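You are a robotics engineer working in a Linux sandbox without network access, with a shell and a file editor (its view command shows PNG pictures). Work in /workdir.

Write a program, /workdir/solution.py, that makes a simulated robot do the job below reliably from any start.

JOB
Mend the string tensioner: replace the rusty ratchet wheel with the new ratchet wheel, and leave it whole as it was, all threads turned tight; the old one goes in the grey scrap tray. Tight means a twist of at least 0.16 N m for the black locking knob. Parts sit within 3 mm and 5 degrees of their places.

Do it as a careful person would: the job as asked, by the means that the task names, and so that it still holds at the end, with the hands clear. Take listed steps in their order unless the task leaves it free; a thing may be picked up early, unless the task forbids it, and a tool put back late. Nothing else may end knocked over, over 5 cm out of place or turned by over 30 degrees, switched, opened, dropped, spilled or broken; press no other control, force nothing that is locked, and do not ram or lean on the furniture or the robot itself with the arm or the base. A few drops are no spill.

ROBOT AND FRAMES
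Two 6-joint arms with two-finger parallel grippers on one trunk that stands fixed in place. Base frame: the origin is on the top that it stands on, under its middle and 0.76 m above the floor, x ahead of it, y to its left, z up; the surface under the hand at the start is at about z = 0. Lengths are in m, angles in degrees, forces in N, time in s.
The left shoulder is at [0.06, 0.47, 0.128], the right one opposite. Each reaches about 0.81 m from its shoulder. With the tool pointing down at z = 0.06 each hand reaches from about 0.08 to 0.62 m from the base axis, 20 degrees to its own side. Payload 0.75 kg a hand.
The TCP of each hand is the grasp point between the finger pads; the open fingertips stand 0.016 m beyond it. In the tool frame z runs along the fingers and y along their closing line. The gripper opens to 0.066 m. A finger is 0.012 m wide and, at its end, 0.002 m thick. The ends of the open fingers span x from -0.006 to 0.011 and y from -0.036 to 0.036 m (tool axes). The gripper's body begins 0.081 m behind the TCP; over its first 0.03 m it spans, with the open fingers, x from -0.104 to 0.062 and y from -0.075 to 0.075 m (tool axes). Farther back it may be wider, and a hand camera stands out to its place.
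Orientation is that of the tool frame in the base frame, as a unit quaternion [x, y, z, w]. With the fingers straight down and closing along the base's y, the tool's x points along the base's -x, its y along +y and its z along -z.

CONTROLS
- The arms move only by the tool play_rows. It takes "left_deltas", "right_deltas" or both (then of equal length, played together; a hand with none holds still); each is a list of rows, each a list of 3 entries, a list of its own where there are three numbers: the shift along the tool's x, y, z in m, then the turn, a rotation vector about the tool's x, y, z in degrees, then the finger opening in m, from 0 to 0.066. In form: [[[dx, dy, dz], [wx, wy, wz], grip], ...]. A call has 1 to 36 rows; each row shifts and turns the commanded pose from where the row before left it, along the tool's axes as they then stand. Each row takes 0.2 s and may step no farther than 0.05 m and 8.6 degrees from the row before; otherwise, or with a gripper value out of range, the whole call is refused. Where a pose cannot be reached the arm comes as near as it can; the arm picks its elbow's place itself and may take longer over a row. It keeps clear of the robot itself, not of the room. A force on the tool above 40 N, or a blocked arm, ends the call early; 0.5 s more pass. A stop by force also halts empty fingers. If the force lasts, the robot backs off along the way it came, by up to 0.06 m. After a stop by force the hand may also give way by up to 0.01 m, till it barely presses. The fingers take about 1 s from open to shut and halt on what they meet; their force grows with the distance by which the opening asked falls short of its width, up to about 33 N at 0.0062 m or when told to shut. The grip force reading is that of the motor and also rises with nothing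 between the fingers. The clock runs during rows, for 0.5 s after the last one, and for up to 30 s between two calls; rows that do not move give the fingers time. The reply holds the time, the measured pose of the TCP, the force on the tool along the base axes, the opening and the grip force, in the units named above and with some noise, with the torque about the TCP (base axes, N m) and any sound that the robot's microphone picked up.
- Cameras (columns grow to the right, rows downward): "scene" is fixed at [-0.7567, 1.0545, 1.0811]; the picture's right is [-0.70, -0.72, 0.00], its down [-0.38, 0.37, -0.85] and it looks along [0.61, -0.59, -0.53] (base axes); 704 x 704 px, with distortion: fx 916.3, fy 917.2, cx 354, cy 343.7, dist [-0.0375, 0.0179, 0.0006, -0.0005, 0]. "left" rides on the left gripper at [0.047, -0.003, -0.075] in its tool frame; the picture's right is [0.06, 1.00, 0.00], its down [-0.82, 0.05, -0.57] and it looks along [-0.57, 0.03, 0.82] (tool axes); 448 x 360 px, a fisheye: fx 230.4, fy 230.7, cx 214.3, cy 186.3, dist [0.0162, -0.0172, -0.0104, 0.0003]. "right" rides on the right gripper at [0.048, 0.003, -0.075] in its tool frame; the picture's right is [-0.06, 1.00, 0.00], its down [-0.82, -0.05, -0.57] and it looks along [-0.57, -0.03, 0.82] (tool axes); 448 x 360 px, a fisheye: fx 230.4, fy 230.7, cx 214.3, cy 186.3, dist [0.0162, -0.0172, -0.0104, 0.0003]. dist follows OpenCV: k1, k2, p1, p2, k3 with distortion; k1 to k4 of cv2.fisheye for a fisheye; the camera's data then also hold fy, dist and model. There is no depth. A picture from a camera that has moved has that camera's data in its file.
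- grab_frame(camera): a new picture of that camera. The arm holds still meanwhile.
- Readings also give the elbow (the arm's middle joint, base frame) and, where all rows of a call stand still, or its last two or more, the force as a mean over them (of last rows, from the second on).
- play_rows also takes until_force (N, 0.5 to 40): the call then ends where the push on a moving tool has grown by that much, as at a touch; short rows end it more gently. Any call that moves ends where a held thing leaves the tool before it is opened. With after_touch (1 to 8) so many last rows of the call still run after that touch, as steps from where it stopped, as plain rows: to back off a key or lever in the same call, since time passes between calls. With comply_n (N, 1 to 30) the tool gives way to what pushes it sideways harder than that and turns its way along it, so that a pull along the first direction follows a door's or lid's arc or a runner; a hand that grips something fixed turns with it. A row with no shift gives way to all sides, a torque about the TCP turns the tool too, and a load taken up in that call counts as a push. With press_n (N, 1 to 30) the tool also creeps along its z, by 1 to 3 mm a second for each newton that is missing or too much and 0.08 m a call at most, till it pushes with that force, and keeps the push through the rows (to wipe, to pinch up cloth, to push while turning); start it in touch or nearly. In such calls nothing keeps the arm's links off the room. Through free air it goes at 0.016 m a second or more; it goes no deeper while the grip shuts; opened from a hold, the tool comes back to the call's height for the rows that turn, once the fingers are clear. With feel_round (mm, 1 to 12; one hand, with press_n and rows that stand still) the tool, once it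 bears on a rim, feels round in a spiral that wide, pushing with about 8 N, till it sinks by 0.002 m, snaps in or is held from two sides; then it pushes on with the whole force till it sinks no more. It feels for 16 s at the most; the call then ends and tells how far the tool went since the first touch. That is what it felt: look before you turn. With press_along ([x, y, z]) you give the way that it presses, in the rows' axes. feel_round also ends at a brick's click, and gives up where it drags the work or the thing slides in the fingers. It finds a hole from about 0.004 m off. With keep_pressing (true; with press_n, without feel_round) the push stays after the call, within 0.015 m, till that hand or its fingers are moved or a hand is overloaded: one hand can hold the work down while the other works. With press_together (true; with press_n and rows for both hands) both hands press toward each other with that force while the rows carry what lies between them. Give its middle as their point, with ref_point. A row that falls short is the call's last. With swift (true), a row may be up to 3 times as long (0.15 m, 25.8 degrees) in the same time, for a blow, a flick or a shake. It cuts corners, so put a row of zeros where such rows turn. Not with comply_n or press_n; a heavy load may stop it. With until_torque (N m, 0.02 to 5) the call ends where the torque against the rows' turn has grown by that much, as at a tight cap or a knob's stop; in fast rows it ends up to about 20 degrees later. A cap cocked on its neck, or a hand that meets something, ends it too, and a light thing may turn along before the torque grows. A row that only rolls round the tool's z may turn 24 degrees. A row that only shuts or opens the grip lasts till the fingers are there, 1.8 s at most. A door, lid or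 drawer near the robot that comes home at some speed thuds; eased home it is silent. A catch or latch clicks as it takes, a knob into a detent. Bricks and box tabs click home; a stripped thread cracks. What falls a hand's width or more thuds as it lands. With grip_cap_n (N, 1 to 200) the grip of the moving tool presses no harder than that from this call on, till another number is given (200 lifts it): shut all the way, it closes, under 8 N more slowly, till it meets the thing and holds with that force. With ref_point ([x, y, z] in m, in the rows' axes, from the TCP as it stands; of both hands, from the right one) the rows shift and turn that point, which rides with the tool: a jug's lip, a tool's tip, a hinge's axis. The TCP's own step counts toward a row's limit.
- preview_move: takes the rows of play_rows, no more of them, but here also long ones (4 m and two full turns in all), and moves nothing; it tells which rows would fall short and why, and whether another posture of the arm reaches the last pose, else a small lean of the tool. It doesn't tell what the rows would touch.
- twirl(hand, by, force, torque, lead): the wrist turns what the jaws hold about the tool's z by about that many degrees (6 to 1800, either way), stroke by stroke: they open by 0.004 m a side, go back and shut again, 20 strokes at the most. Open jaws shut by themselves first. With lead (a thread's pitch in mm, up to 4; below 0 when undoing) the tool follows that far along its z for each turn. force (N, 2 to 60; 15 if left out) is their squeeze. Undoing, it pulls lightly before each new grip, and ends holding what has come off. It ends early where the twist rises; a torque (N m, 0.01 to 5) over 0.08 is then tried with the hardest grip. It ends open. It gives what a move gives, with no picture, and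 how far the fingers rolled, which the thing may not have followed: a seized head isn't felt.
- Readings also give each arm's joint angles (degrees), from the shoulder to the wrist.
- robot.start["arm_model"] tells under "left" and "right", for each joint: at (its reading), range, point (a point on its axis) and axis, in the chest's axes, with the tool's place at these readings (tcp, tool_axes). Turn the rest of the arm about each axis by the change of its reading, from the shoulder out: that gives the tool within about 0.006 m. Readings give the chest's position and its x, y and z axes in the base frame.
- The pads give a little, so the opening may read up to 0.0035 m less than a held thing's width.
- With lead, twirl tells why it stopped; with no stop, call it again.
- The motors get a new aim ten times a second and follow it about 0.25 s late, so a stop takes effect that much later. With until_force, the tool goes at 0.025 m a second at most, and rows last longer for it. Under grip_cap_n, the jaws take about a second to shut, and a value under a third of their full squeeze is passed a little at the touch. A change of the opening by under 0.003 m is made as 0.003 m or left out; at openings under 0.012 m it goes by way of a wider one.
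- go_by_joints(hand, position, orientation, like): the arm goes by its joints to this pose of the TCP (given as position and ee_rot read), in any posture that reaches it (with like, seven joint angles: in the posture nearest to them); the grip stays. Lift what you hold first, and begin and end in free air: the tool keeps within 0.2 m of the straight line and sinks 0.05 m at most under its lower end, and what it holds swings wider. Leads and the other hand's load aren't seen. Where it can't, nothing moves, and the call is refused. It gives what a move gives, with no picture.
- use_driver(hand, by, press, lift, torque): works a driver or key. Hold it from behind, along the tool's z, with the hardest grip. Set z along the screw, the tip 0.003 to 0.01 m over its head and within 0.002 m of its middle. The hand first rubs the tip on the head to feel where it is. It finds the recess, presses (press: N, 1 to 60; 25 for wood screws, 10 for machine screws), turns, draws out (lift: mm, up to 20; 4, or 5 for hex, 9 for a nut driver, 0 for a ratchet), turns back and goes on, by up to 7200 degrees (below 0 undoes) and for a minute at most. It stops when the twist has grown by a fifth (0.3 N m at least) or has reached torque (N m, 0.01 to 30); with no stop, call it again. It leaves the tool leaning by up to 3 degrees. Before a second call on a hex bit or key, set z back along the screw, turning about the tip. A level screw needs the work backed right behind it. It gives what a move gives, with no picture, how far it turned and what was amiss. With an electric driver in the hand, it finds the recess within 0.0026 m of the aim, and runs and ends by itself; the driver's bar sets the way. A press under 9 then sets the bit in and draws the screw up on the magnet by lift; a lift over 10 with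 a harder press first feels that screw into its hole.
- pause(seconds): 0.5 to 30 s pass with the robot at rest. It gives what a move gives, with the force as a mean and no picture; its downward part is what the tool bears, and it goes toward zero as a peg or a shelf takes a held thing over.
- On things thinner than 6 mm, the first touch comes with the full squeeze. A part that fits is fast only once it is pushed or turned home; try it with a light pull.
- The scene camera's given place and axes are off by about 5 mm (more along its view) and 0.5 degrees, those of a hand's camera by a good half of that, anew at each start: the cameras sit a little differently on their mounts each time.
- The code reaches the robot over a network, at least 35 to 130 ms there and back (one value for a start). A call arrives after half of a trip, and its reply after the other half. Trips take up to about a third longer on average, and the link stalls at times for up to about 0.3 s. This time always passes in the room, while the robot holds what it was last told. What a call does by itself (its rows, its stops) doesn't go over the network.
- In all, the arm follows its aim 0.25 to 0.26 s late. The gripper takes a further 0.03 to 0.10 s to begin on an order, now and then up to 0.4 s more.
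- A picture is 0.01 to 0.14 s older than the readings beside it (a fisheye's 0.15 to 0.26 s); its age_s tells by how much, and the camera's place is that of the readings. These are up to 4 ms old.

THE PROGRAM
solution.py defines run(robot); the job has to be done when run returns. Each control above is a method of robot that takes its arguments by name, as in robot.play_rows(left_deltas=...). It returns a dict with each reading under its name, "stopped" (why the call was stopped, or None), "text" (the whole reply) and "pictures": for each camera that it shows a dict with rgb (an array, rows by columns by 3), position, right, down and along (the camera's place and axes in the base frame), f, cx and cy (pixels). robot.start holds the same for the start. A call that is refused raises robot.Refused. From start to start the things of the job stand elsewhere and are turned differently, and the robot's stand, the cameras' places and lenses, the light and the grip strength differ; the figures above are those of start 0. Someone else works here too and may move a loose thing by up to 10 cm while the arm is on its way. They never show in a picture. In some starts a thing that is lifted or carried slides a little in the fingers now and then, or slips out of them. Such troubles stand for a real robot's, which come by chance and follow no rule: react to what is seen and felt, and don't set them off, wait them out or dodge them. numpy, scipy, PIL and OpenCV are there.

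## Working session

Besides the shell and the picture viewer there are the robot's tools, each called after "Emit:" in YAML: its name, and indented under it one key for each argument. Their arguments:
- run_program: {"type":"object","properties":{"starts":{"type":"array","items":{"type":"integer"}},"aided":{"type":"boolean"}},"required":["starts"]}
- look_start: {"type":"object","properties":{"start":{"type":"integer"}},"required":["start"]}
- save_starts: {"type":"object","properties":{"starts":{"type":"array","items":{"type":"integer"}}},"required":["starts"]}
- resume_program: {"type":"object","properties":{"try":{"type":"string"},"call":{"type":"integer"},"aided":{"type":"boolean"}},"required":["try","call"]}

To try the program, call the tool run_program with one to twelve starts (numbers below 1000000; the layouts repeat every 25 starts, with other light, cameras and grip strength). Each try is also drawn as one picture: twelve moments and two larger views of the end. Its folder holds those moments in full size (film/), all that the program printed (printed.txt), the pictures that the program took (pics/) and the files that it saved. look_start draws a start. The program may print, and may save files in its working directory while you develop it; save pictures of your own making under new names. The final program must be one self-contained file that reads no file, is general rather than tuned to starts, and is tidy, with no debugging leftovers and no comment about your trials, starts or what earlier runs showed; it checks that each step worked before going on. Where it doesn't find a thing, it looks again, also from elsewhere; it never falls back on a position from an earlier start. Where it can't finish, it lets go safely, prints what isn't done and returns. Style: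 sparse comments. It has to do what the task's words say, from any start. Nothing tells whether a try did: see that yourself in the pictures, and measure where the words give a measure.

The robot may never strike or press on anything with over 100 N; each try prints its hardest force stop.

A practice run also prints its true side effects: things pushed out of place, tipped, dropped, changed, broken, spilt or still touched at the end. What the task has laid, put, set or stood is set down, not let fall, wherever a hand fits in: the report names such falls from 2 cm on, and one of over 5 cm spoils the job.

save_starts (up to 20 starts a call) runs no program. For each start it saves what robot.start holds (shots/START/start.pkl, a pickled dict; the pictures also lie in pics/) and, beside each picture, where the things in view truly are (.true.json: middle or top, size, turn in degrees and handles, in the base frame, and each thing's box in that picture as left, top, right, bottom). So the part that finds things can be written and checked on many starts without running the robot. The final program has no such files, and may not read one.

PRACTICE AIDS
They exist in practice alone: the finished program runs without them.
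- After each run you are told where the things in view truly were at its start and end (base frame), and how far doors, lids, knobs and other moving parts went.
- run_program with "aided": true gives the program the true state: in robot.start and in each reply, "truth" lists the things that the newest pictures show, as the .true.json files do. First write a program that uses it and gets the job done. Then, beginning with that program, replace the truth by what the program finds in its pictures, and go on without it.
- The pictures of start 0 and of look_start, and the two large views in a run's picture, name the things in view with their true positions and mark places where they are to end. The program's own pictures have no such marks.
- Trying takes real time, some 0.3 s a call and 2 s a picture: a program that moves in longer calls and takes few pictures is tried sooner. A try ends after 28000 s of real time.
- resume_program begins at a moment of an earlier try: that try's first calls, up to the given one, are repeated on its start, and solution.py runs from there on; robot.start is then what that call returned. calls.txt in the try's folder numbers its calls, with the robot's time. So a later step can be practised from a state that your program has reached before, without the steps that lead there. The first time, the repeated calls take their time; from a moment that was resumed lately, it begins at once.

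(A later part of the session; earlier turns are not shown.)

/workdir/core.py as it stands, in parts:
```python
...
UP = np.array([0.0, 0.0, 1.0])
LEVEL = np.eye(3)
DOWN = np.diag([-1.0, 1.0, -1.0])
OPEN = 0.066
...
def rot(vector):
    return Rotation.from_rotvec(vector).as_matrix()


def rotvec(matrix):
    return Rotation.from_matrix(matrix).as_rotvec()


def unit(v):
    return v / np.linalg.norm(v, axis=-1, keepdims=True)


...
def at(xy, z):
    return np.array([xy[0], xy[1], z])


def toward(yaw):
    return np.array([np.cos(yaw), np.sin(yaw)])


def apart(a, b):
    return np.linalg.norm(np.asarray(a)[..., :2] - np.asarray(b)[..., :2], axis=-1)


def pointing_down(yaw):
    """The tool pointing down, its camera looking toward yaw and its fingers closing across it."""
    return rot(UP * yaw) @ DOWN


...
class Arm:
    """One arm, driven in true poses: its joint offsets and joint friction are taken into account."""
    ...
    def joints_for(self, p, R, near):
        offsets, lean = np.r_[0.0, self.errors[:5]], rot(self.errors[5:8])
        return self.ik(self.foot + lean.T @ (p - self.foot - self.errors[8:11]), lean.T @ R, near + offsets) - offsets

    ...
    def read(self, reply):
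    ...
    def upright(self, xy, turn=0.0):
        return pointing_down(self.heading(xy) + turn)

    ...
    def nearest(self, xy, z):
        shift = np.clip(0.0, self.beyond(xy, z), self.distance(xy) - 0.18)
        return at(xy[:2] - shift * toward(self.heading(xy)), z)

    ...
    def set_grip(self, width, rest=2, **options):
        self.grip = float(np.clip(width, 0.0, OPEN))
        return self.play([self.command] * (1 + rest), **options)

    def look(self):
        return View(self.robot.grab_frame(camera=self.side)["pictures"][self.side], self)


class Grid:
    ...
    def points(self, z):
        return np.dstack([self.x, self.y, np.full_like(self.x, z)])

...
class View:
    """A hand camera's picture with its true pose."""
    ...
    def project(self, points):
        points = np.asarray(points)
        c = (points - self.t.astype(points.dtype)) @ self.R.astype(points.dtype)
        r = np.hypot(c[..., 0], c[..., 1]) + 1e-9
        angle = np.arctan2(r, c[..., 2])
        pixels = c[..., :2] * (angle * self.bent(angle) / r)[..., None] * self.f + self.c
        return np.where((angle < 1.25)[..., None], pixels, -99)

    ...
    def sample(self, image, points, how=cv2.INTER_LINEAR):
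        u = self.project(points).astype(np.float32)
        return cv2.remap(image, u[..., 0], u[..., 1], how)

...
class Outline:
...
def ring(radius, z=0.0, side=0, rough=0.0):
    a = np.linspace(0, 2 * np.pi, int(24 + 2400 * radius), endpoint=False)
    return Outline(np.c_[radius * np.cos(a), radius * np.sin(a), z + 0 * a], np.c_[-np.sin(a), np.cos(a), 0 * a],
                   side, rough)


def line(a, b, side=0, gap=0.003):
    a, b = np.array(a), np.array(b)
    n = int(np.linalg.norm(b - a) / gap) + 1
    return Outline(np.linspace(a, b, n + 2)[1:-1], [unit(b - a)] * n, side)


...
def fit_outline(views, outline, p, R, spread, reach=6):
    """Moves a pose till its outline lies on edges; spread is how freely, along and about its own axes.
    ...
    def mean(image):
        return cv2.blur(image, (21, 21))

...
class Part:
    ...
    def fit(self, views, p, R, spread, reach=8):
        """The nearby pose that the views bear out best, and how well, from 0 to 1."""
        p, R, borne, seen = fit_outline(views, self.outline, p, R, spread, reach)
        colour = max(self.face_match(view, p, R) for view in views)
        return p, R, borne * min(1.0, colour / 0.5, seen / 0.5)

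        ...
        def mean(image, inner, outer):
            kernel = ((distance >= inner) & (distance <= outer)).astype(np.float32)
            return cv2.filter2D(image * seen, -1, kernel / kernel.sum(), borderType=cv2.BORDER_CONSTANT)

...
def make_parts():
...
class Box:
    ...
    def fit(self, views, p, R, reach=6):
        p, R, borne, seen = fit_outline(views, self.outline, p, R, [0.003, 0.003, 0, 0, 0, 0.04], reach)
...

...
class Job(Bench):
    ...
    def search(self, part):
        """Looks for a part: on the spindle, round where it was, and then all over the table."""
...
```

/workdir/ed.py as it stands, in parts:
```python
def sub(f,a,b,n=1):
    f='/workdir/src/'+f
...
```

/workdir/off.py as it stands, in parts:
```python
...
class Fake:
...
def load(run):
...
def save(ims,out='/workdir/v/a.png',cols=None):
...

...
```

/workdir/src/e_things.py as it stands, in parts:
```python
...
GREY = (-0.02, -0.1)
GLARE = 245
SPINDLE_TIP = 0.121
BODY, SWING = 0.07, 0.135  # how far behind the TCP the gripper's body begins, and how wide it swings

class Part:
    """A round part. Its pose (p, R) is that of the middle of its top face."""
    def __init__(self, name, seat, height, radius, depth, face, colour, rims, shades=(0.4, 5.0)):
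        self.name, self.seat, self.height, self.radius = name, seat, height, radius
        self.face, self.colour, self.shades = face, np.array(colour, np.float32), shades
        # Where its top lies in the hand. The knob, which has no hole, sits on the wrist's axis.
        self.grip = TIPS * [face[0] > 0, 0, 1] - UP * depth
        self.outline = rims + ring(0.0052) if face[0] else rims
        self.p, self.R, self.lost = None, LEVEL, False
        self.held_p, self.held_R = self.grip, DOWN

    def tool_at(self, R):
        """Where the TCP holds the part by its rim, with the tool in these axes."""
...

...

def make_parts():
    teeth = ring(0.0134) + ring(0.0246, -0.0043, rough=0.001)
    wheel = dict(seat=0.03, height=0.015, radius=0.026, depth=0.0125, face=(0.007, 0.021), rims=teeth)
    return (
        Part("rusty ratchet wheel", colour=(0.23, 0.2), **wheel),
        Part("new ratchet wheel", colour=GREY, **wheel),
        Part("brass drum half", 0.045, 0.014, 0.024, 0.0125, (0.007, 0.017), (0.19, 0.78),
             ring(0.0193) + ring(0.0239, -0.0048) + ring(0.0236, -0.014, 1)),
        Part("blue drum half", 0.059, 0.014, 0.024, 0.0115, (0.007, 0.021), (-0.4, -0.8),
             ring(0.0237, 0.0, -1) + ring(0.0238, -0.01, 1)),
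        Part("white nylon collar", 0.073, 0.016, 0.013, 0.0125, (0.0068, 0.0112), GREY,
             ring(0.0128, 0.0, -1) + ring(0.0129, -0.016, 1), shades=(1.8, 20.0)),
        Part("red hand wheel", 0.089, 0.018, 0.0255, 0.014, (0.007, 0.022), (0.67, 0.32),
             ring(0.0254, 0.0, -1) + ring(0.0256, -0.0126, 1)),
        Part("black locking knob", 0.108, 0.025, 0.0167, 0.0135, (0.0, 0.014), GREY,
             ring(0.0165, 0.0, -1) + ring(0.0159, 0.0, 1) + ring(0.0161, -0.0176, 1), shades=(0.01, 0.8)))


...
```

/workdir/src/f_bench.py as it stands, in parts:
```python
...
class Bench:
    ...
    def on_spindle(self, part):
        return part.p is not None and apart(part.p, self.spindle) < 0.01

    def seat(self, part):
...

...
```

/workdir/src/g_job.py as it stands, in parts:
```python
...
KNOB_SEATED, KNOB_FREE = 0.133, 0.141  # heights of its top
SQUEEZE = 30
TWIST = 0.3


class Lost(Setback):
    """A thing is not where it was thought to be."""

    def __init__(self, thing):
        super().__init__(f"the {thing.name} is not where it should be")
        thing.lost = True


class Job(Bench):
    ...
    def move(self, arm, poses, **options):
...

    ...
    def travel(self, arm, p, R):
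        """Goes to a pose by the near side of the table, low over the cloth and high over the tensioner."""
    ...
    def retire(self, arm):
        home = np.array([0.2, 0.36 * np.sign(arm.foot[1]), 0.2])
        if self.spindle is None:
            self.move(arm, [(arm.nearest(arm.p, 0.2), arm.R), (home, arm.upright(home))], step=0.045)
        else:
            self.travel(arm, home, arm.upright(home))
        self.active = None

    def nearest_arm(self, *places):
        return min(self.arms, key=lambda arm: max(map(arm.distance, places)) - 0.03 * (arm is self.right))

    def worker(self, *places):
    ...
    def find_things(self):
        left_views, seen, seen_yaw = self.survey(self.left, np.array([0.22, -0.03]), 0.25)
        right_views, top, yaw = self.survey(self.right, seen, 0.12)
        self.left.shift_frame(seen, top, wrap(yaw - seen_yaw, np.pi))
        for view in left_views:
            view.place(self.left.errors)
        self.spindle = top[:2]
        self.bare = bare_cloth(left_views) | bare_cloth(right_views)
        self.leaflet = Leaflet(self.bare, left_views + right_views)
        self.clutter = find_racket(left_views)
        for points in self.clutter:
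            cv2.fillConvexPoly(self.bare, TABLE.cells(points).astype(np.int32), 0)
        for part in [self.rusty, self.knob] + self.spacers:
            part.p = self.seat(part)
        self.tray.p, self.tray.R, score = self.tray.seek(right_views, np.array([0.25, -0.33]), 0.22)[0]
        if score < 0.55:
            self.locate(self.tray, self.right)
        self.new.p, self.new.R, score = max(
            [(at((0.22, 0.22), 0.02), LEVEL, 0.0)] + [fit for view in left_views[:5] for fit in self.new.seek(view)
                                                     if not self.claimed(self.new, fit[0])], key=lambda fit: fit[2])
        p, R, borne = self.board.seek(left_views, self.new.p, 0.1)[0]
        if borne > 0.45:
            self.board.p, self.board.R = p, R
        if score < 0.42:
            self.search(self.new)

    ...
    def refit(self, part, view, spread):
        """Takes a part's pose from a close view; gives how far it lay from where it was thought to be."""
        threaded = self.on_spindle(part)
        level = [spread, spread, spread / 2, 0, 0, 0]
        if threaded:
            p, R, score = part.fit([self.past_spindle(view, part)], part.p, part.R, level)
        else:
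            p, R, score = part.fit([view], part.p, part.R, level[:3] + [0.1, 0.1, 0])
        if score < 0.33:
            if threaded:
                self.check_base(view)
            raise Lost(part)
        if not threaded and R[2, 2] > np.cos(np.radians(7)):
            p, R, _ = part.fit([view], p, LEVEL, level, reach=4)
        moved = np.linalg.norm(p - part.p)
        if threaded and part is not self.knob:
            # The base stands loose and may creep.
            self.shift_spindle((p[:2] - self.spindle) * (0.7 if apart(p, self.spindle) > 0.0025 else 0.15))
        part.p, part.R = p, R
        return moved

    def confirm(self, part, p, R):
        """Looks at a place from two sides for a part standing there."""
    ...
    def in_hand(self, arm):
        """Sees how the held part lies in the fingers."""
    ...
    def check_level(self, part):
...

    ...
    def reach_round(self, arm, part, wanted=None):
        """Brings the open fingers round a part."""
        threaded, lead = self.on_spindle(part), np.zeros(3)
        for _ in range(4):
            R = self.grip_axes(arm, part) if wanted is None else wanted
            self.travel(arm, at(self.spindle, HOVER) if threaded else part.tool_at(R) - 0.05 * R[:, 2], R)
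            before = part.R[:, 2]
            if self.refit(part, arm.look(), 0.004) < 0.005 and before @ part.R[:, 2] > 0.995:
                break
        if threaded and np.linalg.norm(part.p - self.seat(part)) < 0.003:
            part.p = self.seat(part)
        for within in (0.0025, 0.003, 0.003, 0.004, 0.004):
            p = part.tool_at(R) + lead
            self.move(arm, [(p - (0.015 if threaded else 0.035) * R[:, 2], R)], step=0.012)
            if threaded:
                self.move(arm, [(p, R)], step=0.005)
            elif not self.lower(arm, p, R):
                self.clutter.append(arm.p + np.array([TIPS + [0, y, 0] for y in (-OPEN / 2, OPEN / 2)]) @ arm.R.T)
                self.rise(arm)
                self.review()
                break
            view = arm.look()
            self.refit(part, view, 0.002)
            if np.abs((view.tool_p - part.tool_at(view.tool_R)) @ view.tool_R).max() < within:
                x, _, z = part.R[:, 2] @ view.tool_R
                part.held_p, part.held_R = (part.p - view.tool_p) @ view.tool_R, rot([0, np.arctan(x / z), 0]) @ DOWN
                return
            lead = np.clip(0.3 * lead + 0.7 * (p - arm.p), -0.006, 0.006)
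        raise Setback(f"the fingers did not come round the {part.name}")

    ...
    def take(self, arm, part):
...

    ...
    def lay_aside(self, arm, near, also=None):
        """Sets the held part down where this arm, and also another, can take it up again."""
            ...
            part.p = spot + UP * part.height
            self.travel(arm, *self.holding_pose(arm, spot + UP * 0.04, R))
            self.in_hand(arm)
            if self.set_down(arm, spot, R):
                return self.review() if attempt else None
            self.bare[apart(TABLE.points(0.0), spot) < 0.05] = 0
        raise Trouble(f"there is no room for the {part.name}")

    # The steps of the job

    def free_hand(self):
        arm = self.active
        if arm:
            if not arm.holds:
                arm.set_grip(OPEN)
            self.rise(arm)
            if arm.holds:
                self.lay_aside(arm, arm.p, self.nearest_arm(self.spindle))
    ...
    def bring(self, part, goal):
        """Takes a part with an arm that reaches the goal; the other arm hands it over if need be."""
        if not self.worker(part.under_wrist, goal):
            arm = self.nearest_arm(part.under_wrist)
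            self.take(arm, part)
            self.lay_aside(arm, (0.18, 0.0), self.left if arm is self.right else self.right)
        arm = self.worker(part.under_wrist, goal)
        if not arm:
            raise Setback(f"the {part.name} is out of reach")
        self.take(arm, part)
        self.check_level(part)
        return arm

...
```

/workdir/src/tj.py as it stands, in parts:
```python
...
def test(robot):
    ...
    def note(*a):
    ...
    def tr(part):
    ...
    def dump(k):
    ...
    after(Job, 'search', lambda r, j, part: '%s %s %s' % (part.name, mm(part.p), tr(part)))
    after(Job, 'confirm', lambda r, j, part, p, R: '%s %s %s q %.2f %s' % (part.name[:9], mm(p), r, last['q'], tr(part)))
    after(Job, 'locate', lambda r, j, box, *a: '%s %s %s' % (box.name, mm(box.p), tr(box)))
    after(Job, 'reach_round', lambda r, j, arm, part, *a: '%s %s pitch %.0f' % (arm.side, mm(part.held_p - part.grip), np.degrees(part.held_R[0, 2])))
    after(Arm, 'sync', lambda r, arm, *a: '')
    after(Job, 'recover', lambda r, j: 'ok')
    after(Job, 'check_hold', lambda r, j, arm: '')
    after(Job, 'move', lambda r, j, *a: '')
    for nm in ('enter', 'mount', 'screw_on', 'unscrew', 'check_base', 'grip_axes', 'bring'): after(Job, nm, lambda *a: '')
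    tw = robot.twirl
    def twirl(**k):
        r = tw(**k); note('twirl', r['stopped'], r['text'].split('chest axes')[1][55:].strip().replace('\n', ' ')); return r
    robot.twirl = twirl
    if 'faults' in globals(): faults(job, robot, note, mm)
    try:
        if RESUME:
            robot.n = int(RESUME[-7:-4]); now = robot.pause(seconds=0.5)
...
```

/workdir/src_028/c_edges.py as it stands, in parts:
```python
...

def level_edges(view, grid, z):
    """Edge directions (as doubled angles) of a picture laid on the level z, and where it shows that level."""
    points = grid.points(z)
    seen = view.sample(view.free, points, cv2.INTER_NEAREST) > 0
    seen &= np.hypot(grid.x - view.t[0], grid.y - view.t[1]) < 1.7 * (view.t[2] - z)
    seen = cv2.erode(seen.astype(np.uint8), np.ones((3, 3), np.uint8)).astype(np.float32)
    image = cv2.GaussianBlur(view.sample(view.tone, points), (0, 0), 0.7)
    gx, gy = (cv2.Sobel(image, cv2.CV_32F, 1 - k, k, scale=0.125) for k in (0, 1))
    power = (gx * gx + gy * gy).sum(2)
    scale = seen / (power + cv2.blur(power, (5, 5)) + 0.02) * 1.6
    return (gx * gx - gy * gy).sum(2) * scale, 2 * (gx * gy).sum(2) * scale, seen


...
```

```bash
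cd /workdir && cat > an55.py <<'E'
from off import *
import re,gc
out=[]
for d in sorted(glob.glob('runs/02[678]_*')+glob.glob('runs/030_*')):
    run=d.split('/')[1]
    want={}
    for l in open(d+'/notes.txt'):
        w=l.split()
        if w[2] in('in_hand','refit') and w[3] in('new','rusty') and ' t' in l:
            p=[float(x)/1000 for x in re.search(r'\[(\S+) (\S+) (\S+)\]',l).groups()]
            m=re.search(r'T\[(\S+) (\S+) (\S+)\] t(\d+)',l)
            if m: want[int(w[0])]=(w[2],w[3],np.array(p),np.array([float(x)/1000 for x in m.groups()[:3]]),int(m[4]))
    S=pickle.load(open(sorted(glob.glob(d+'/state_*.pkl'))[0],'rb'))
    st,log=pickle.load(open(d+'/log.pkl','rb'))
    arms={h:Arm(Fake(st),h) for h in ('left','right')}
    for h in arms: arms[h].errors=S['errors'][h]
    for n,(name,k,r) in enumerate(log):
        if 'time' in r and n+1 in want:
            for a in arms.values(): a.read(r)
        elif 'time' in r and n+2 in want:
            for a in arms.values(): a.read(r)
        if name=='grab_frame' and n+1 in want:
            v=View(r['pictures'][k['camera']],arms[k['camera']]);v.arm=None
            v.rgb=v.rgb.astype(np.uint8);v.gray=v.tone=v.soft=None
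            out.append((run,n+1,v)+want[n+1])
    del log;gc.collect()
pickle.dump(out,open('v/wheels.pkl','wb'));print(len(out))
E
time python3 an55.py; cat > wl.py <<'E'
from off import *
def wake(v):
    v=copy.copy(v);v.rgb=v.rgb.astype(np.float32);v.gray=cv2.cvtColor(v.rgb,cv2.COLOR_RGB2GRAY)
    v.tone=np.sqrt(v.rgb*(100/max(np.median(v.gray),10))+8);v.soft=cv2.GaussianBlur(v.tone,(0,0),0.6);return v
def crop(v,p,R,outline,s=4,h=70):
    u=v.project(p);x0,y0=int(u[0])-h,max(int(u[1])-h,0)
    im=cv2.resize(np.ascontiguousarray(v.rgb[y0:y0+2*h,max(x0,0):x0+2*h]).astype(np.uint8),None,fx=s,fy=s,interpolation=cv2.INTER_CUBIC);x0=max(x0,0)
    if outline is not None:
        pts=p+outline.points@R.T;f=(unit(v.t-pts)*(outline.normals@R.T)).sum(1)
        for q in v.project(pts[f*outline.side>=0]): cv2.circle(im,(int((q[0]-x0+.5)*s),int((q[1]-y0+.5)*s)),1,(0,255,0),-1)
    return im
E
python3 - <<'E'
from wl import *
D=pickle.load(open('v/wheels.pkl','rb'));new=make_parts()[1];ims=[]
for run,n,v,kind,name,p,T,t in D:
    if kind=='in_hand' and name=='new' and t<=1 and p[2]<0.16:
        v=wake(v);p2,R2,q=new.fit([v],p,LEVEL,[.003,.001,.002,.01,.1,0]) 
        ims.append(crop(v,p2,R2,new.outline,3,68));print(run,n,np.degrees((v.tool_R.T@R2)[:2,2]),np.degrees(R2[:2,2]),round(q,2))
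        if len(ims)==9:break
save(ims,cols=3)
E
```

```text
519
026_start75 211 [ 0.57 -0.07] [ 0.45 -0.16] 0.58
026_start78 249 [0.95 2.  ] [2.2  0.09] 0.58
026_start78 256 [ 0.15 -0.16] [-0.19  0.16] 0.54
026_start80 209 [4.08 0.09] [0.15 0.05] 0.58
026_start81 206 [1.02 2.26] [2.48 0.28] 0.54
026_start81 233 [0.93 0.47] [-0.05  0.07] 0.52
026_start81 239 [0.11 0.35] [-0.35  0.08] 0.54
026_start82 231 [ 0.93 -0.37] [0.49 0.05] 0.51
026_start82 236 [0.23 0.4 ] [-0.29 -0.17] 0.53
real	0m12.858s
user	0m6.815s
sys	0m3.483s
```

View /workdir/v/a.png

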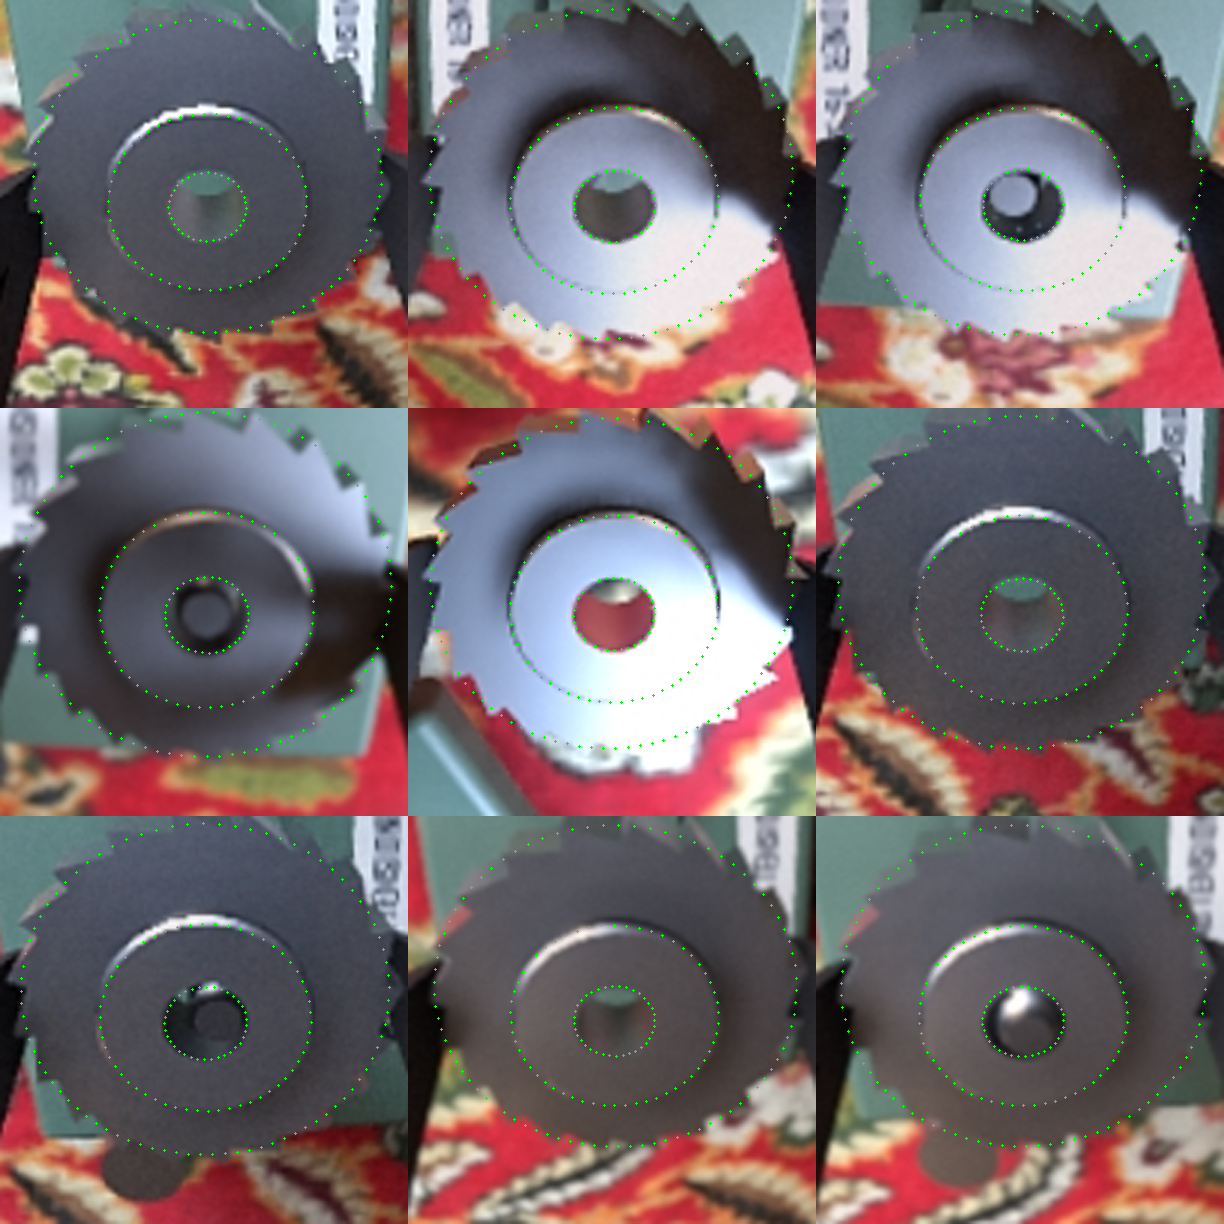

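```bash
cd /workdir && python3 - <<'E'
from wl import *
D=pickle.load(open('v/wheels.pkl','rb'));new=make_parts()[1];ims=[]
a=np.radians(np.arange(0,360,0.3));r=np.arange(0.028,0.020,-0.0001)
for run,n,v,kind,name,p,T,t in D[::3]:
    if kind=='refit' and t==0 and p[2]<0.03 and v.tool_p[2]<0.035 and v.width>0.06:
        v=wake(v);p2,R2,q=new.fit([v],p,LEVEL,[.002,.002,.001,0,0,0])
        yaw=np.arctan2(*(v.t-p2)[1::-1])
        pts=p2+np.dstack([r[:,None]*np.cos(a+yaw),r[:,None]*np.sin(a+yaw),np.full((len(r),len(a)),-0.0043)])
        im=v.sample(v.rgb,pts.astype(np.float32));im=np.ascontiguousarray(np.clip(im*1.3,0,255))
        for rr in (0.026,0.023): im[int(round((0.028-rr)/0.0001)),::6]=(0,255,0)
        ims.append(im)
        if len(ims)==10:break
save(ims,cols=1)
E
```

```text
(no output)
```

View /workdir/v/a.png

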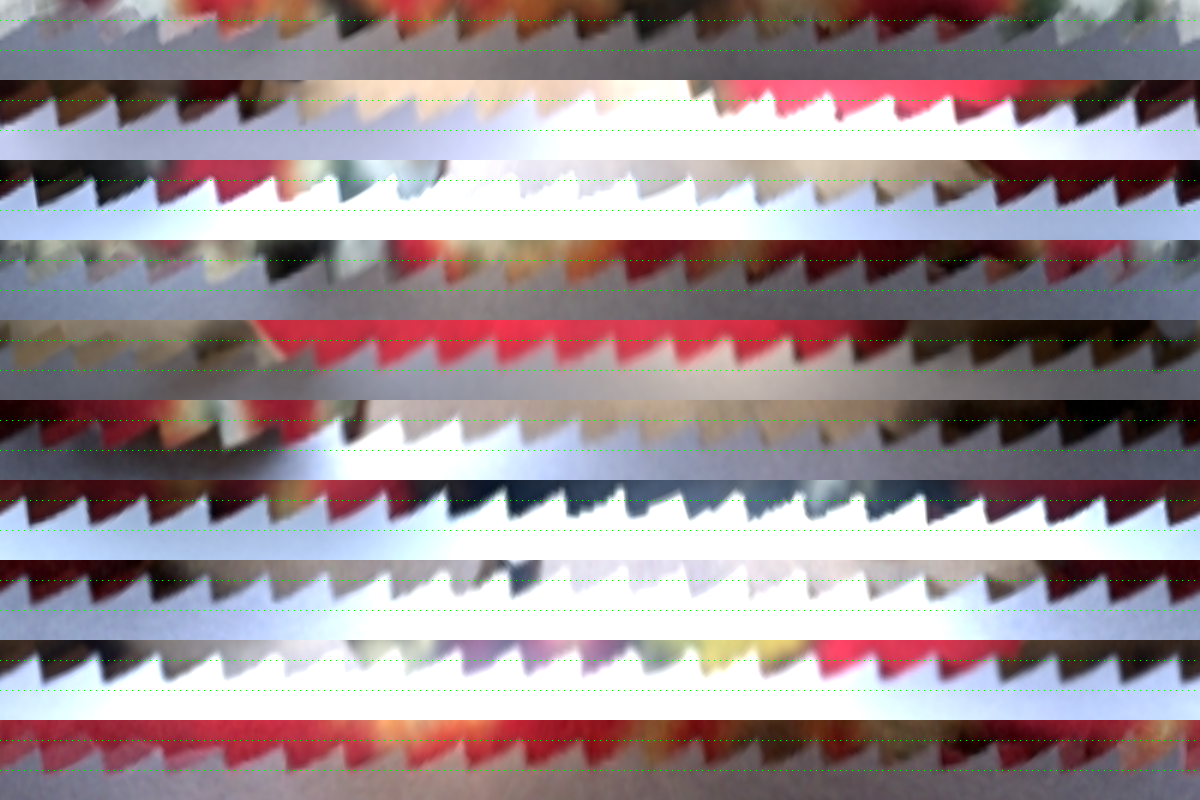

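```bash
cd /workdir && cat > an56.py <<'E'
from wl import *
import sys
D=pickle.load(open('v/wheels.pkl','rb'));P=make_parts()
def teeth(phase,root=0.0233,tip=0.0263,z=-0.0043,back=0.02,gap=0.0014):
    corners=[at(r*toward(phase+k*np.pi/10+a),z) for k in range(21) for r,a in ((tip,0),(root,back))][:41]
    lines=[line(a,b,gap=gap) for a,b in zip(corners,corners[1:])]
    return sum(lines[1:],lines[0])
def run(hub=0.0134,N=4,**kw):
    O=[teeth(np.pi/10*k/N,**kw)+ring(hub)+ring(0.0052) for k in range(N)]
    res=[]
    for run,n,v,kind,name,p,T,t in D:
        if (kind=='refit' and (t>0 or n%3)) or n%2 and name=='rusty': continue
        v=wake(v);part=P[name=='new']
        if kind=='in_hand':
            R=v.tool_R@DOWN;sp=[.003,.001,.002,.01,.1,0]
        else:
            R=LEVEL;sp=[.002,.002,.001,.1,.1,0]
        p1,R1,q=part.fit([v],p,R,sp)
        t0=time.time()
        p2,R2,b,_=max((fit_outline([v],o,p1,R1,sp[:5]+[0.04],4) for o in O),key=lambda f:f[2])
        tl=lambda R:np.degrees(np.arccos(R[2,2]))
        res.append((kind=='in_hand',name=='new',t,tl(R1),tl(R2),q,b,1000*(p1[2]-T[2]-.0075),1000*(p2[2]-T[2]-.0075),np.degrees((v.tool_R.T@R1)[0,2]),np.degrees((v.tool_R.T@R2)[0,2]),time.time()-t0))
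    res=np.array(res)
    for h in (1,0):
        for nw in (1,0):
            r=res[(res[:,0]==h)&(res[:,1]==nw)]
            e1,e2=abs(r[:,3]-r[:,2]),abs(r[:,4]-r[:,2])
            print('hand' if h else 'free','new' if nw else 'rus',len(r),'err old %.1f/%.1f new %.1f/%.1f'%(e1.mean(),np.percentile(e1,95),e2.mean(),np.percentile(e2,95)),'q %.2f/%.2f b %.2f/%.2f'%(r[:,5].mean(),r[:,5].min(),r[:,6].mean(),r[:,6].min()),'z %.1f±%.1f %.1f±%.1f'%(r[:,7].mean(),r[:,7].std(),r[:,8].mean(),r[:,8].std()),'pitch %.1f %.1f'%(np.median(r[:,9]),np.median(r[:,10])),'%.3fs'%r[:,11].mean())
    return res
if __name__=='__main__':
    for kw in ({},dict(z=-0.005),dict(root=0.023,tip=0.026),dict(root=0.023,tip=0.026,z=-0.005),dict(hub=0.013)):
        print(kw);run(**kw)
E
python3 an56.py
```

```text
{}
hand new 121 err old 1.8/4.8 new 1.0/2.5 q 0.56/0.42 b 0.60/0.32 z 0.5±1.5 1.0±0.7 pitch 2.1 1.1 0.024s
hand rus 17 err old 0.8/1.6 new 0.9/1.9 q 0.65/0.61 b 0.55/0.52 z 1.3±0.8 1.2±0.5 pitch 1.2 1.0 0.025s
free new 79 err old 2.4/3.7 new 0.9/2.3 q 0.54/0.39 b 0.67/0.39 z -0.0±1.5 2.0±1.0 pitch 2.7 1.5 0.027s
free rus 25 err old 1.4/2.7 new 1.1/2.5 q 0.52/0.42 b 0.45/0.30 z -0.4±1.1 0.5±1.0 pitch 0.1 0.1 0.028s
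{'z': -0.005}
hand new 121 err old 1.8/4.8 new 1.5/3.5 q 0.56/0.42 b 0.57/0.36 z 0.5±1.5 1.2±0.7 pitch 2.1 2.4 0.024s
hand rus 17 err old 0.8/1.6 new 1.7/2.9 q 0.65/0.61 b 0.54/0.51 z 1.3±0.8 1.1±0.5 pitch 1.2 2.1 0.024s
free new 79 err old 2.4/3.7 new 1.3/2.9 q 0.54/0.39 b 0.66/0.39 z -0.0±1.5 2.5±1.0 pitch 2.7 2.0 0.028s
free rus 25 err old 1.4/2.7 new 1.6/3.4 q 0.52/0.42 b 0.44/0.30 z -0.4±1.1 0.8±1.1 pitch 0.1 1.0 0.028s
{'root': 0.023, 'tip': 0.026}
hand new 121 err old 1.8/4.8 new 1.1/2.8 q 0.56/0.42 b 0.59/0.31 z 0.5±1.5 1.9±0.8 pitch 2.1 1.4 0.025s
hand rus 17 err old 0.8/1.6 new 0.9/2.0 q 0.65/0.61 b 0.55/0.50 z 1.3±0.8 1.9±0.5 pitch 1.2 1.0 0.024s
free new 79 err old 2.4/3.7 new 1.0/2.6 q 0.54/0.39 b 0.66/0.40 z -0.0±1.5 3.1±1.1 pitch 2.7 1.5 0.028s
free rus 25 err old 1.4/2.7 new 1.3/2.6 q 0.52/0.42 b 0.44/0.28 z -0.4±1.1 1.2±1.3 pitch 0.1 0.4 0.030s
{'root': 0.023, 'tip': 0.026, 'z': -0.005}
hand new 121 err old 1.8/4.8 new 1.8/3.9 q 0.56/0.42 b 0.56/0.37 z 0.5±1.5 2.0±0.9 pitch 2.1 2.8 0.021s
hand rus 17 err old 0.8/1.6 new 1.8/3.1 q 0.65/0.61 b 0.53/0.48 z 1.3±0.8 1.7±0.4 pitch 1.2 2.2 0.019s
free new 79 err old 2.4/3.7 new 1.4/3.1 q 0.54/0.39 b 0.64/0.39 z -0.0±1.5 3.6±1.1 pitch 2.7 2.0 0.024s
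free rus 25 err old 1.4/2.7 new 2.1/3.5 q 0.52/0.42 b 0.43/0.28 z -0.4±1.1 1.4±1.3 pitch 0.1 1.4 0.025s
{'hub': 0.013}
hand new 121 err old 1.8/4.8 new 1.1/3.0 q 0.56/0.42 b 0.61/0.31 z 0.5±1.5 1.1±0.6 pitch 2.1 1.1 0.015s
hand rus 17 err old 0.8/1.6 new 1.0/2.3 q 0.65/0.61 b 0.50/0.47 z 1.3±0.8 1.7±0.7 pitch 1.2 1.0 0.015s
free new 79 err old 2.4/3.7 new 1.3/2.4 q 0.54/0.39 b 0.68/0.42 z -0.0±1.5 1.8±0.9 pitch 2.7 1.9 0.018s
free rus 25 err old 1.4/2.7 new 0.9/1.8 q 0.52/0.42 b 0.45/0.31 z -0.4±1.1 0.6±1.1 pitch 0.1 0.2 0.018s
```

```bash
cd /workdir && python3 - <<'E'
from an56 import *
for kw in (dict(z=-0.004),dict(z=-0.0037),dict(z=-0.004,root=0.0236,tip=0.0266),dict(z=-0.004,root=0.0235,tip=0.0268,back=0.01),dict(z=-0.0037,root=0.0236,tip=0.0266,N=6),dict(z=-0.0037,root=0.0236,tip=0.0266,hub=0.0132,N=6)):
    print(kw);res=run(**kw)
r=res[(res[:,0]==1)&(res[:,1]==1)]
print([(int(a),round(b,1),round(c,1),round(d,2)) for a,b,c,d in r[abs(r[:,4]-r[:,2])>2][:,[2,3,4,6]].tolist()])
E
```

```text
{'z': -0.004}
hand new 121 err old 1.8/4.8 new 0.8/2.2 q 0.56/0.42 b 0.61/0.34 z 0.5±1.5 0.9±0.8 pitch 2.1 0.6 0.016s
hand rus 17 err old 0.8/1.6 new 0.7/1.6 q 0.65/0.61 b 0.55/0.52 z 1.3±0.8 1.3±0.6 pitch 1.2 0.5 0.017s
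free new 79 err old 2.4/3.7 new 0.9/2.2 q 0.54/0.39 b 0.67/0.39 z -0.0±1.5 1.8±1.0 pitch 2.7 1.3 0.019s
free rus 25 err old 1.4/2.7 new 1.1/2.5 q 0.52/0.42 b 0.46/0.30 z -0.4±1.1 0.3±1.0 pitch 0.1 -0.2 0.019s
{'z': -0.0037}
hand new 121 err old 1.8/4.8 new 0.8/1.8 q 0.56/0.42 b 0.61/0.35 z 0.5±1.5 0.8±0.8 pitch 2.1 0.3 0.017s
hand rus 17 err old 0.8/1.6 new 0.6/1.4 q 0.65/0.61 b 0.55/0.51 z 1.3±0.8 1.4±0.6 pitch 1.2 -0.0 0.017s
free new 79 err old 2.4/3.7 new 0.9/1.9 q 0.54/0.39 b 0.67/0.39 z -0.0±1.5 1.6±1.0 pitch 2.7 0.9 0.020s
free rus 25 err old 1.4/2.7 new 1.3/2.7 q 0.52/0.42 b 0.46/0.30 z -0.4±1.1 0.2±1.0 pitch 0.1 -0.6 0.020s
{'z': -0.004, 'root': 0.0236, 'tip': 0.0266}
hand new 121 err old 1.8/4.8 new 0.9/2.3 q 0.56/0.42 b 0.62/0.33 z 0.5±1.5 0.1±0.7 pitch 2.1 0.6 0.016s
hand rus 17 err old 0.8/1.6 new 0.7/1.6 q 0.65/0.61 b 0.53/0.50 z 1.3±0.8 0.6±0.6 pitch 1.2 0.4 0.016s
free new 79 err old 2.4/3.7 new 0.9/1.9 q 0.54/0.39 b 0.69/0.38 z -0.0±1.5 0.6±1.0 pitch 2.7 1.2 0.019s
free rus 25 err old 1.4/2.7 new 1.1/2.7 q 0.52/0.42 b 0.46/0.30 z -0.4±1.1 -0.5±0.9 pitch 0.1 -0.6 0.019s
{'z': -0.004, 'root': 0.0235, 'tip': 0.0268, 'back': 0.01}
hand new 121 err old 1.8/4.8 new 0.9/2.3 q 0.56/0.42 b 0.60/0.33 z 0.5±1.5 0.0±0.8 pitch 2.1 0.6 0.016s
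hand rus 17 err old 0.8/1.6 new 0.7/1.6 q 0.65/0.61 b 0.52/0.48 z 1.3±0.8 0.7±0.7 pitch 1.2 0.4 0.016s
free new 79 err old 2.4/3.7 new 1.0/2.2 q 0.54/0.39 b 0.66/0.37 z -0.0±1.5 0.6±1.0 pitch 2.7 1.3 0.019s
free rus 25 err old 1.4/2.7 new 1.1/2.6 q 0.52/0.42 b 0.44/0.29 z -0.4±1.1 -0.5±0.9 pitch 0.1 -0.5 0.019s
{'z': -0.0037, 'root': 0.0236, 'tip': 0.0266, 'N': 6}
hand new 121 err old 1.8/4.8 new 0.8/2.1 q 0.56/0.42 b 0.61/0.35 z 0.5±1.5 0.0±0.8 pitch 2.1 0.2 0.024s
hand rus 17 err old 0.8/1.6 new 0.7/1.4 q 0.65/0.61 b 0.53/0.49 z 1.3±0.8 0.8±0.7 pitch 1.2 -0.2 0.024s
free new 79 err old 2.4/3.7 new 0.9/1.8 q 0.54/0.39 b 0.69/0.38 z -0.0±1.5 0.4±1.0 pitch 2.7 1.0 0.028s
free rus 25 err old 1.4/2.7 new 1.2/2.8 q 0.52/0.42 b 0.46/0.30 z -0.4±1.1 -0.6±0.9 pitch 0.1 -1.0 0.028s
{'z': -0.0037, 'root': 0.0236, 'tip': 0.0266, 'hub': 0.0132, 'N': 6}
hand new 121 err old 1.8/4.8 new 0.8/2.1 q 0.56/0.42 b 0.61/0.34 z 0.5±1.5 0.2±0.7 pitch 2.1 0.1 0.023s
hand rus 17 err old 0.8/1.6 new 0.7/1.5 q 0.65/0.61 b 0.50/0.46 z 1.3±0.8 1.0±0.9 pitch 1.2 -0.1 0.024s
free new 79 err old 2.4/3.7 new 0.9/1.6 q 0.54/0.39 b 0.70/0.41 z -0.0±1.5 0.4±0.9 pitch 2.7 1.0 0.027s
free rus 25 err old 1.4/2.7 new 1.1/2.7 q 0.52/0.42 b 0.46/0.31 z -0.4±1.1 -0.6±0.9 pitch 0.1 -0.8 0.027s
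[(5, 0.9, 2.9, 0.48), (6, 1.3, 2.7, 0.49), (3, 13.0, 7.5, 0.34), (1, 2.1, 3.2, 0.55), (5, 1.0, 1.5, 0.48), (1, 4.0, 6.7, 0.42), (4, 0.7, 2.0, 0.61), (6, 0.9, 3.5, 0.56)]
```

```bash
cd /workdir && cp -r src src_030 && python3 - <<'E'
from off import *
S=pickle.load(open(sorted(glob.glob('runs/028_start90/state_*.pkl'))[0],'rb'))
for h in ('left','right'):
    arm=Arm(Fake(S['start']),h);side=np.sign(arm.foot[1])
    for M in ([0.25,0,0.28],[0.22,0,0.33]):
      for roll in (-90,-45,0,45,90):
        R1=rot([-side*np.pi/2,0,0])@pointing_down(-side*np.pi/2)@rot(UP*np.radians(roll))
        p0=np.array([0.22,side*0.25,0.26]);R0=arm.upright(p0);p1=np.array(M)-0.07*R1[:,2]
        q=arm.joints_for(p0,R0,arm.q);Q=[q];t=rotvec(R0.T@R1)
        for k in np.linspace(0,1,20)[1:]:
            q=arm.joints_for(p0+k*(p1-p0),R0@rot(k*t),q);Q.append(q)
        Q.append(arm.joints_for(np.array(M),R1,q))
        Q=np.degrees(Q);print(h,M,roll,Q[-2].round(),Q[-1].round(),'min bend',abs(Q[:,4]).min().round(),'max step',abs(np.diff(Q[:-1],axis=0)).max().round())
E
```

```text
left [0.25, 0, 0.28] -90 [ 46.  -8. 129. 118.  51. -41.] [ 55.   2. 117. 125.  44. -44.] min bend 44.0 max step 10.0
left [0.25, 0, 0.28] -45 [ 47.  -8. 129. 118.  51. -86.] [ 55.   2. 117. 125.  44. -89.] min bend 44.0 max step 10.0
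left [0.25, 0, 0.28] 0 [  47.   -8.  129.  118.   51. -131.] [  55.    2.  117.  125.   44. -134.] min bend 36.0 max step 13.0
left [0.25, 0, 0.28] 45 [  47.   -8.  129.  118.   51. -176.] [  55.    2.  118.  125.   44. -179.] min bend 24.0 max step 23.0
left [0.25, 0, 0.28] 90 [  47.   -8.  129.  118.   51. -221.] [  55.    2.  118.  125.   44. -224.] min bend 8.0 max step 70.0
left [0.22, 0, 0.33] -90 [ 51. -16. 126. 113.  43. -30.] [ 59.  -5. 115. 120.  36. -35.] min bend 36.0 max step 11.0
left [0.22, 0, 0.33] -45 [ 51. -16. 126. 113.  43. -75.] [ 59.  -5. 115. 120.  36. -80.] min bend 36.0 max step 11.0
left [0.22, 0, 0.33] 0 [  51.  -16.  126.  113.   43. -120.] [  59.   -5.  115.  120.   36. -125.] min bend 35.0 max step 13.0
left [0.22, 0, 0.33] 45 [  51.  -16.  126.  113.   43. -165.] [  59.   -5.  115.  120.   36. -170.] min bend 24.0 max step 22.0
left [0.22, 0, 0.33] 90 [  51.  -16.  126.  113.   43. -210.] [  59.   -5.  115.  120.   36. -216.] min bend 10.0 max step 57.0
right [0.25, 0, 0.28] -90 [  47.   -8.  129.  118.   51. -221.] [  55.    2.  117.  125.   44. -224.] min bend 8.0 max step 70.0
right [0.25, 0, 0.28] -45 [  47.   -8.  129.  118.   51. -176.] [  55.    2.  117.  125.   44. -179.] min bend 24.0 max step 23.0
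right [0.25, 0, 0.28] 0 [  47.   -8.  129.  118.   51. -131.] [  55.    2.  117.  125.   44. -134.] min bend 36.0 max step 13.0
right [0.25, 0, 0.28] 45 [ 47.  -8. 129. 118.  51. -86.] [ 55.   2. 117. 125.  44. -89.] min bend 44.0 max step 10.0
right [0.25, 0, 0.28] 90 [ 47.  -8. 129. 118.  51. -41.] [ 55.   2. 117. 125.  44. -44.] min bend 44.0 max step 10.0
right [0.22, 0, 0.33] -90 [  51.  -16.  126.  113.   43. -210.] [  59.   -5.  115.  120.   36. -216.] min bend 10.0 max step 57.0
right [0.22, 0, 0.33] -45 [  51.  -16.  126.  113.   43. -165.] [  59.   -5.  115.  120.   36. -170.] min bend 24.0 max step 22.0
right [0.22, 0, 0.33] 0 [  51.  -16.  126.  113.   43. -120.] [  59.   -5.  115.  120.   36. -125.] min bend 35.0 max step 13.0
right [0.22, 0, 0.33] 45 [ 51. -16. 126. 113.  43. -75.] [ 59.  -5. 115. 120.  36. -80.] min bend 36.0 max step 11.0
right [0.22, 0, 0.33] 90 [ 51. -16. 126. 113.  43. -30.] [ 59.  -5. 115. 120.  36. -35.] min bend 36.0 max step 11.0
```

```bash
cd /workdir && python3 - <<'E'
from ed import sub
sub('c_edges.py', '''def level_edges(''', '''def saw(root, tip, z, teeth, yaw):
    """A ratchet's teeth, which rise anticlockwise."""
    corners = [at(radius * toward(yaw + 2 * np.pi * k / teeth + back), z)
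               for k in range(teeth) for radius, back in ((tip, 0.0), (root, 0.02))]
    flanks = [line(a, b, gap=0.0014) for a, b in zip(corners, corners[1:] + corners[:1])]
    return sum(flanks[1:], flanks[0])


def level_edges(''')
sub('e_things.py', '''def make_parts():
    teeth = ring(0.0134) + ring(0.0246, -0.0043, rough=0.001)
    wheel = dict(seat=0.03, height=0.015, radius=0.026, depth=0.0125, face=(0.007, 0.021), rims=teeth)
    return (
        Part("rusty ratchet wheel", colour=(0.23, 0.2), **wheel),
        Part("new ratchet wheel", colour=GREY, **wheel),
''', '''class Ratchet(Part):
    """A wheel that is found by its blurred rim, and then placed more exactly by its single teeth."""

    def __init__(self, name, colour):
        hub = ring(0.0134)
        super().__init__(name, 0.03, 0.015, 0.026, 0.0125, (0.007, 0.021), colour,
                         hub + ring(0.0246, -0.0043, rough=0.001))
        self.toothed = [BORE + hub + saw(0.0236, 0.0266, -0.0038, 20, yaw) for yaw in np.radians(np.arange(0, 18, 3))]

    def fit(self, views, p, R, spread, reach=8):
        p, R, score = super().fit(views, p, R, spread, reach)
        if score > 0.3:
            p, R, _, _ = max((fit_outline(views, outline, p, R, spread[:5] + [0.04], 4) for outline in self.toothed),
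                             key=lambda fit: fit[2])
        return p, R, score


def make_parts():
    return (
        Ratchet("rusty ratchet wheel", (0.23, 0.2)),
        Ratchet("new ratchet wheel", GREY),
''')
sub('e_things.py', "rims + ring(0.0052) if face[0] else rims", "rims + BORE if face[0] else rims")
sub('e_things.py', "SPINDLE_TIP = 0.121\n", "BORE = ring(0.0052)\nSPINDLE_TIP = 0.121\n")
sub('e_things.py', "        self.p, self.R, self.lost = None, LEVEL, False\n        self.held_p", "        self.p, self.R, self.lost, self.upended = None, LEVEL, False, False\n        self.held_p")
sub('f_bench.py', "return part.p is not None and apart(part.p, self.spindle) < 0.01", "return part.p is not None and apart(part.p, self.spindle) < 0.01 and part.p[2] < 0.2")
sub('g_job.py', '''        threaded, lead = self.on_spindle(part), np.zeros(3)
        for _ in range(4):
''', '''        threaded = self.on_spindle(part)
        for _ in range(4):
''')
sub('g_job.py', '''            part.p = self.seat(part)
        for within in (0.0025, 0.003, 0.003, 0.004, 0.004):
            p = part.tool_at(R) + lead
            self.move(arm, [(p - (0.015 if threaded else 0.035) * R[:, 2], R)], step=0.012)
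            if threaded:
                self.move(arm, [(p, R)], step=0.005)
''', '''            part.p = self.seat(part)
        self.close_in(arm, part, R, feel=not threaded)

    def close_in(self, arm, part, R, feel):
        """Goes the last bit till the fingers are seen round the part; on the table it feels for what is in the way."""
        lead = np.zeros(3)
        for within in (0.0025, 0.003, 0.003, 0.004, 0.004):
            p = part.tool_at(R) + lead
            self.move(arm, [(p - (0.035 if feel else 0.015) * R[:, 2], R)], step=0.012)
            if not feel:
                self.move(arm, [(p, R)], step=0.005)
''')
sub('g_job.py', '''    # The steps of the job
''', '''    def face_other(self, arm, roll, short):
        """Points the hand across at the other, this far short of where they meet."""
        side = np.sign(arm.foot[1])
        R = rot([-side * np.pi / 2, 0, 0]) @ pointing_down(-side * np.pi / 2) @ rot(-side * roll * UP)
        self.move(arm, [waiting_pose(arm), (MEETING - short * R[:, 2], R)])
        return R

    def turn_over(self, part):
        """Passes a part to the other hand, which takes it from its other side."""
        giver = self.nearest_arm(part.under_wrist)
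        taker = self.other(giver)
        self.take(giver, part)
        self.check_level(part)
        self.travel(giver, *waiting_pose(giver))
        try:
            self.face_other(giver, 0.0, 0.0)
            self.in_hand(giver)
            R = self.face_other(taker, np.pi / 2, 0.08)
            other_side = copy.copy(part)
            other_side.p, other_side.R = part.p - part.height * part.R[:, 2], part.R @ DOWN
            other_side.upended = False
            self.refit(other_side, taker.look(), 0.005)
            self.close_in(taker, other_side, R, feel=False)
            taker.set_grip(0.0, grip_cap_n=SQUEEZE)
            if taker.width > part.radius:
                giver.set_grip(OPEN)
                part.held_p, part.held_R, part.upended = other_side.held_p, other_side.held_R, False
                giver.holds, taker.holds = None, part
        finally:
            idle, self.active = (giver, taker) if taker.holds else (taker, giver)
            idle.set_grip(OPEN)
            self.move(idle, [(idle.p - 0.07 * idle.R[:, 2], idle.R), waiting_pose(idle)])
            self.move(self.active, [waiting_pose(self.active)])
            self.move(idle, [home_pose(idle)])
        self.lay_aside(self.active, self.active.p, self.nearest_arm(self.spindle))

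    # The steps of the job
''')
sub('g_job.py', '''class Lost(''', '''def home_pose(arm):
    p = np.array([0.2, 0.36 * np.sign(arm.foot[1]), 0.2])
    return p, arm.upright(p)


def waiting_pose(arm):
    p = MEETING + [-0.03, 0.25 * np.sign(arm.foot[1]), -0.02]
    return p, arm.upright(p)


class Lost(''')
sub('g_job.py', '''        home = np.array([0.2, 0.36 * np.sign(arm.foot[1]), 0.2])
        if self.spindle is None:
            self.move(arm, [(arm.nearest(arm.p, 0.2), arm.R), (home, arm.upright(home))], step=0.045)
        else:
            self.travel(arm, home, arm.upright(home))
        self.active = None
''', '''        if self.spindle is None:
            self.move(arm, [(arm.nearest(arm.p, 0.2), arm.R), home_pose(arm)], step=0.045)
        else:
            self.travel(arm, *home_pose(arm))
        self.active = None

    def other(self, arm):
        return self.left if arm is self.right else self.right
''')
sub('g_job.py', "self.lay_aside(arm, (0.18, 0.0), self.left if arm is self.right else self.right)", "self.lay_aside(arm, (0.18, 0.0), self.other(arm))")
sub('g_job.py', "SQUEEZE = 30\n", "MEETING = np.array([0.25, 0.0, 0.28])  # where one hand passes a part to the other\nSQUEEZE = 30\n")
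sub('tj.py', "for nm in ('enter',", "for nm in ('turn_over', 'close_in', 'enter',")
E
ls runs/028_start37/state*; cat > src/x1.py <<'E'

RESUME=sorted(__import__('glob').glob('/workdir/runs/028_start88/state_*.pkl'))[-1]
def experiment(job, robot, note, mm, tr):
    for part in (job.spacers[1], job.new, job.spacers[0]):
        job.turn_over(part)
        robot.grab_frame(camera='scene')
        note('FLIPPED', part.name, tr(part))
        job.confirm(part, part.p, part.R)
E
./mk.sh tj x1
```

```text
runs/028_start37/state_040.pkl
runs/028_start37/state_094.pkl
runs/028_start37/state_113.pkl
runs/028_start37/state_132.pkl
runs/028_start37/state_151.pkl
runs/028_start37/state_170.pkl
runs/028_start37/state_189.pkl
runs/028_start37/state_240.pkl
runs/028_start37/state_262.pkl
runs/028_start37/state_284.pkl
runs/028_start37/state_308.pkl
runs/028_start37/state_329.pkl
runs/028_start37/state_386.pkl
runs/028_start37/state_392.pkl
```

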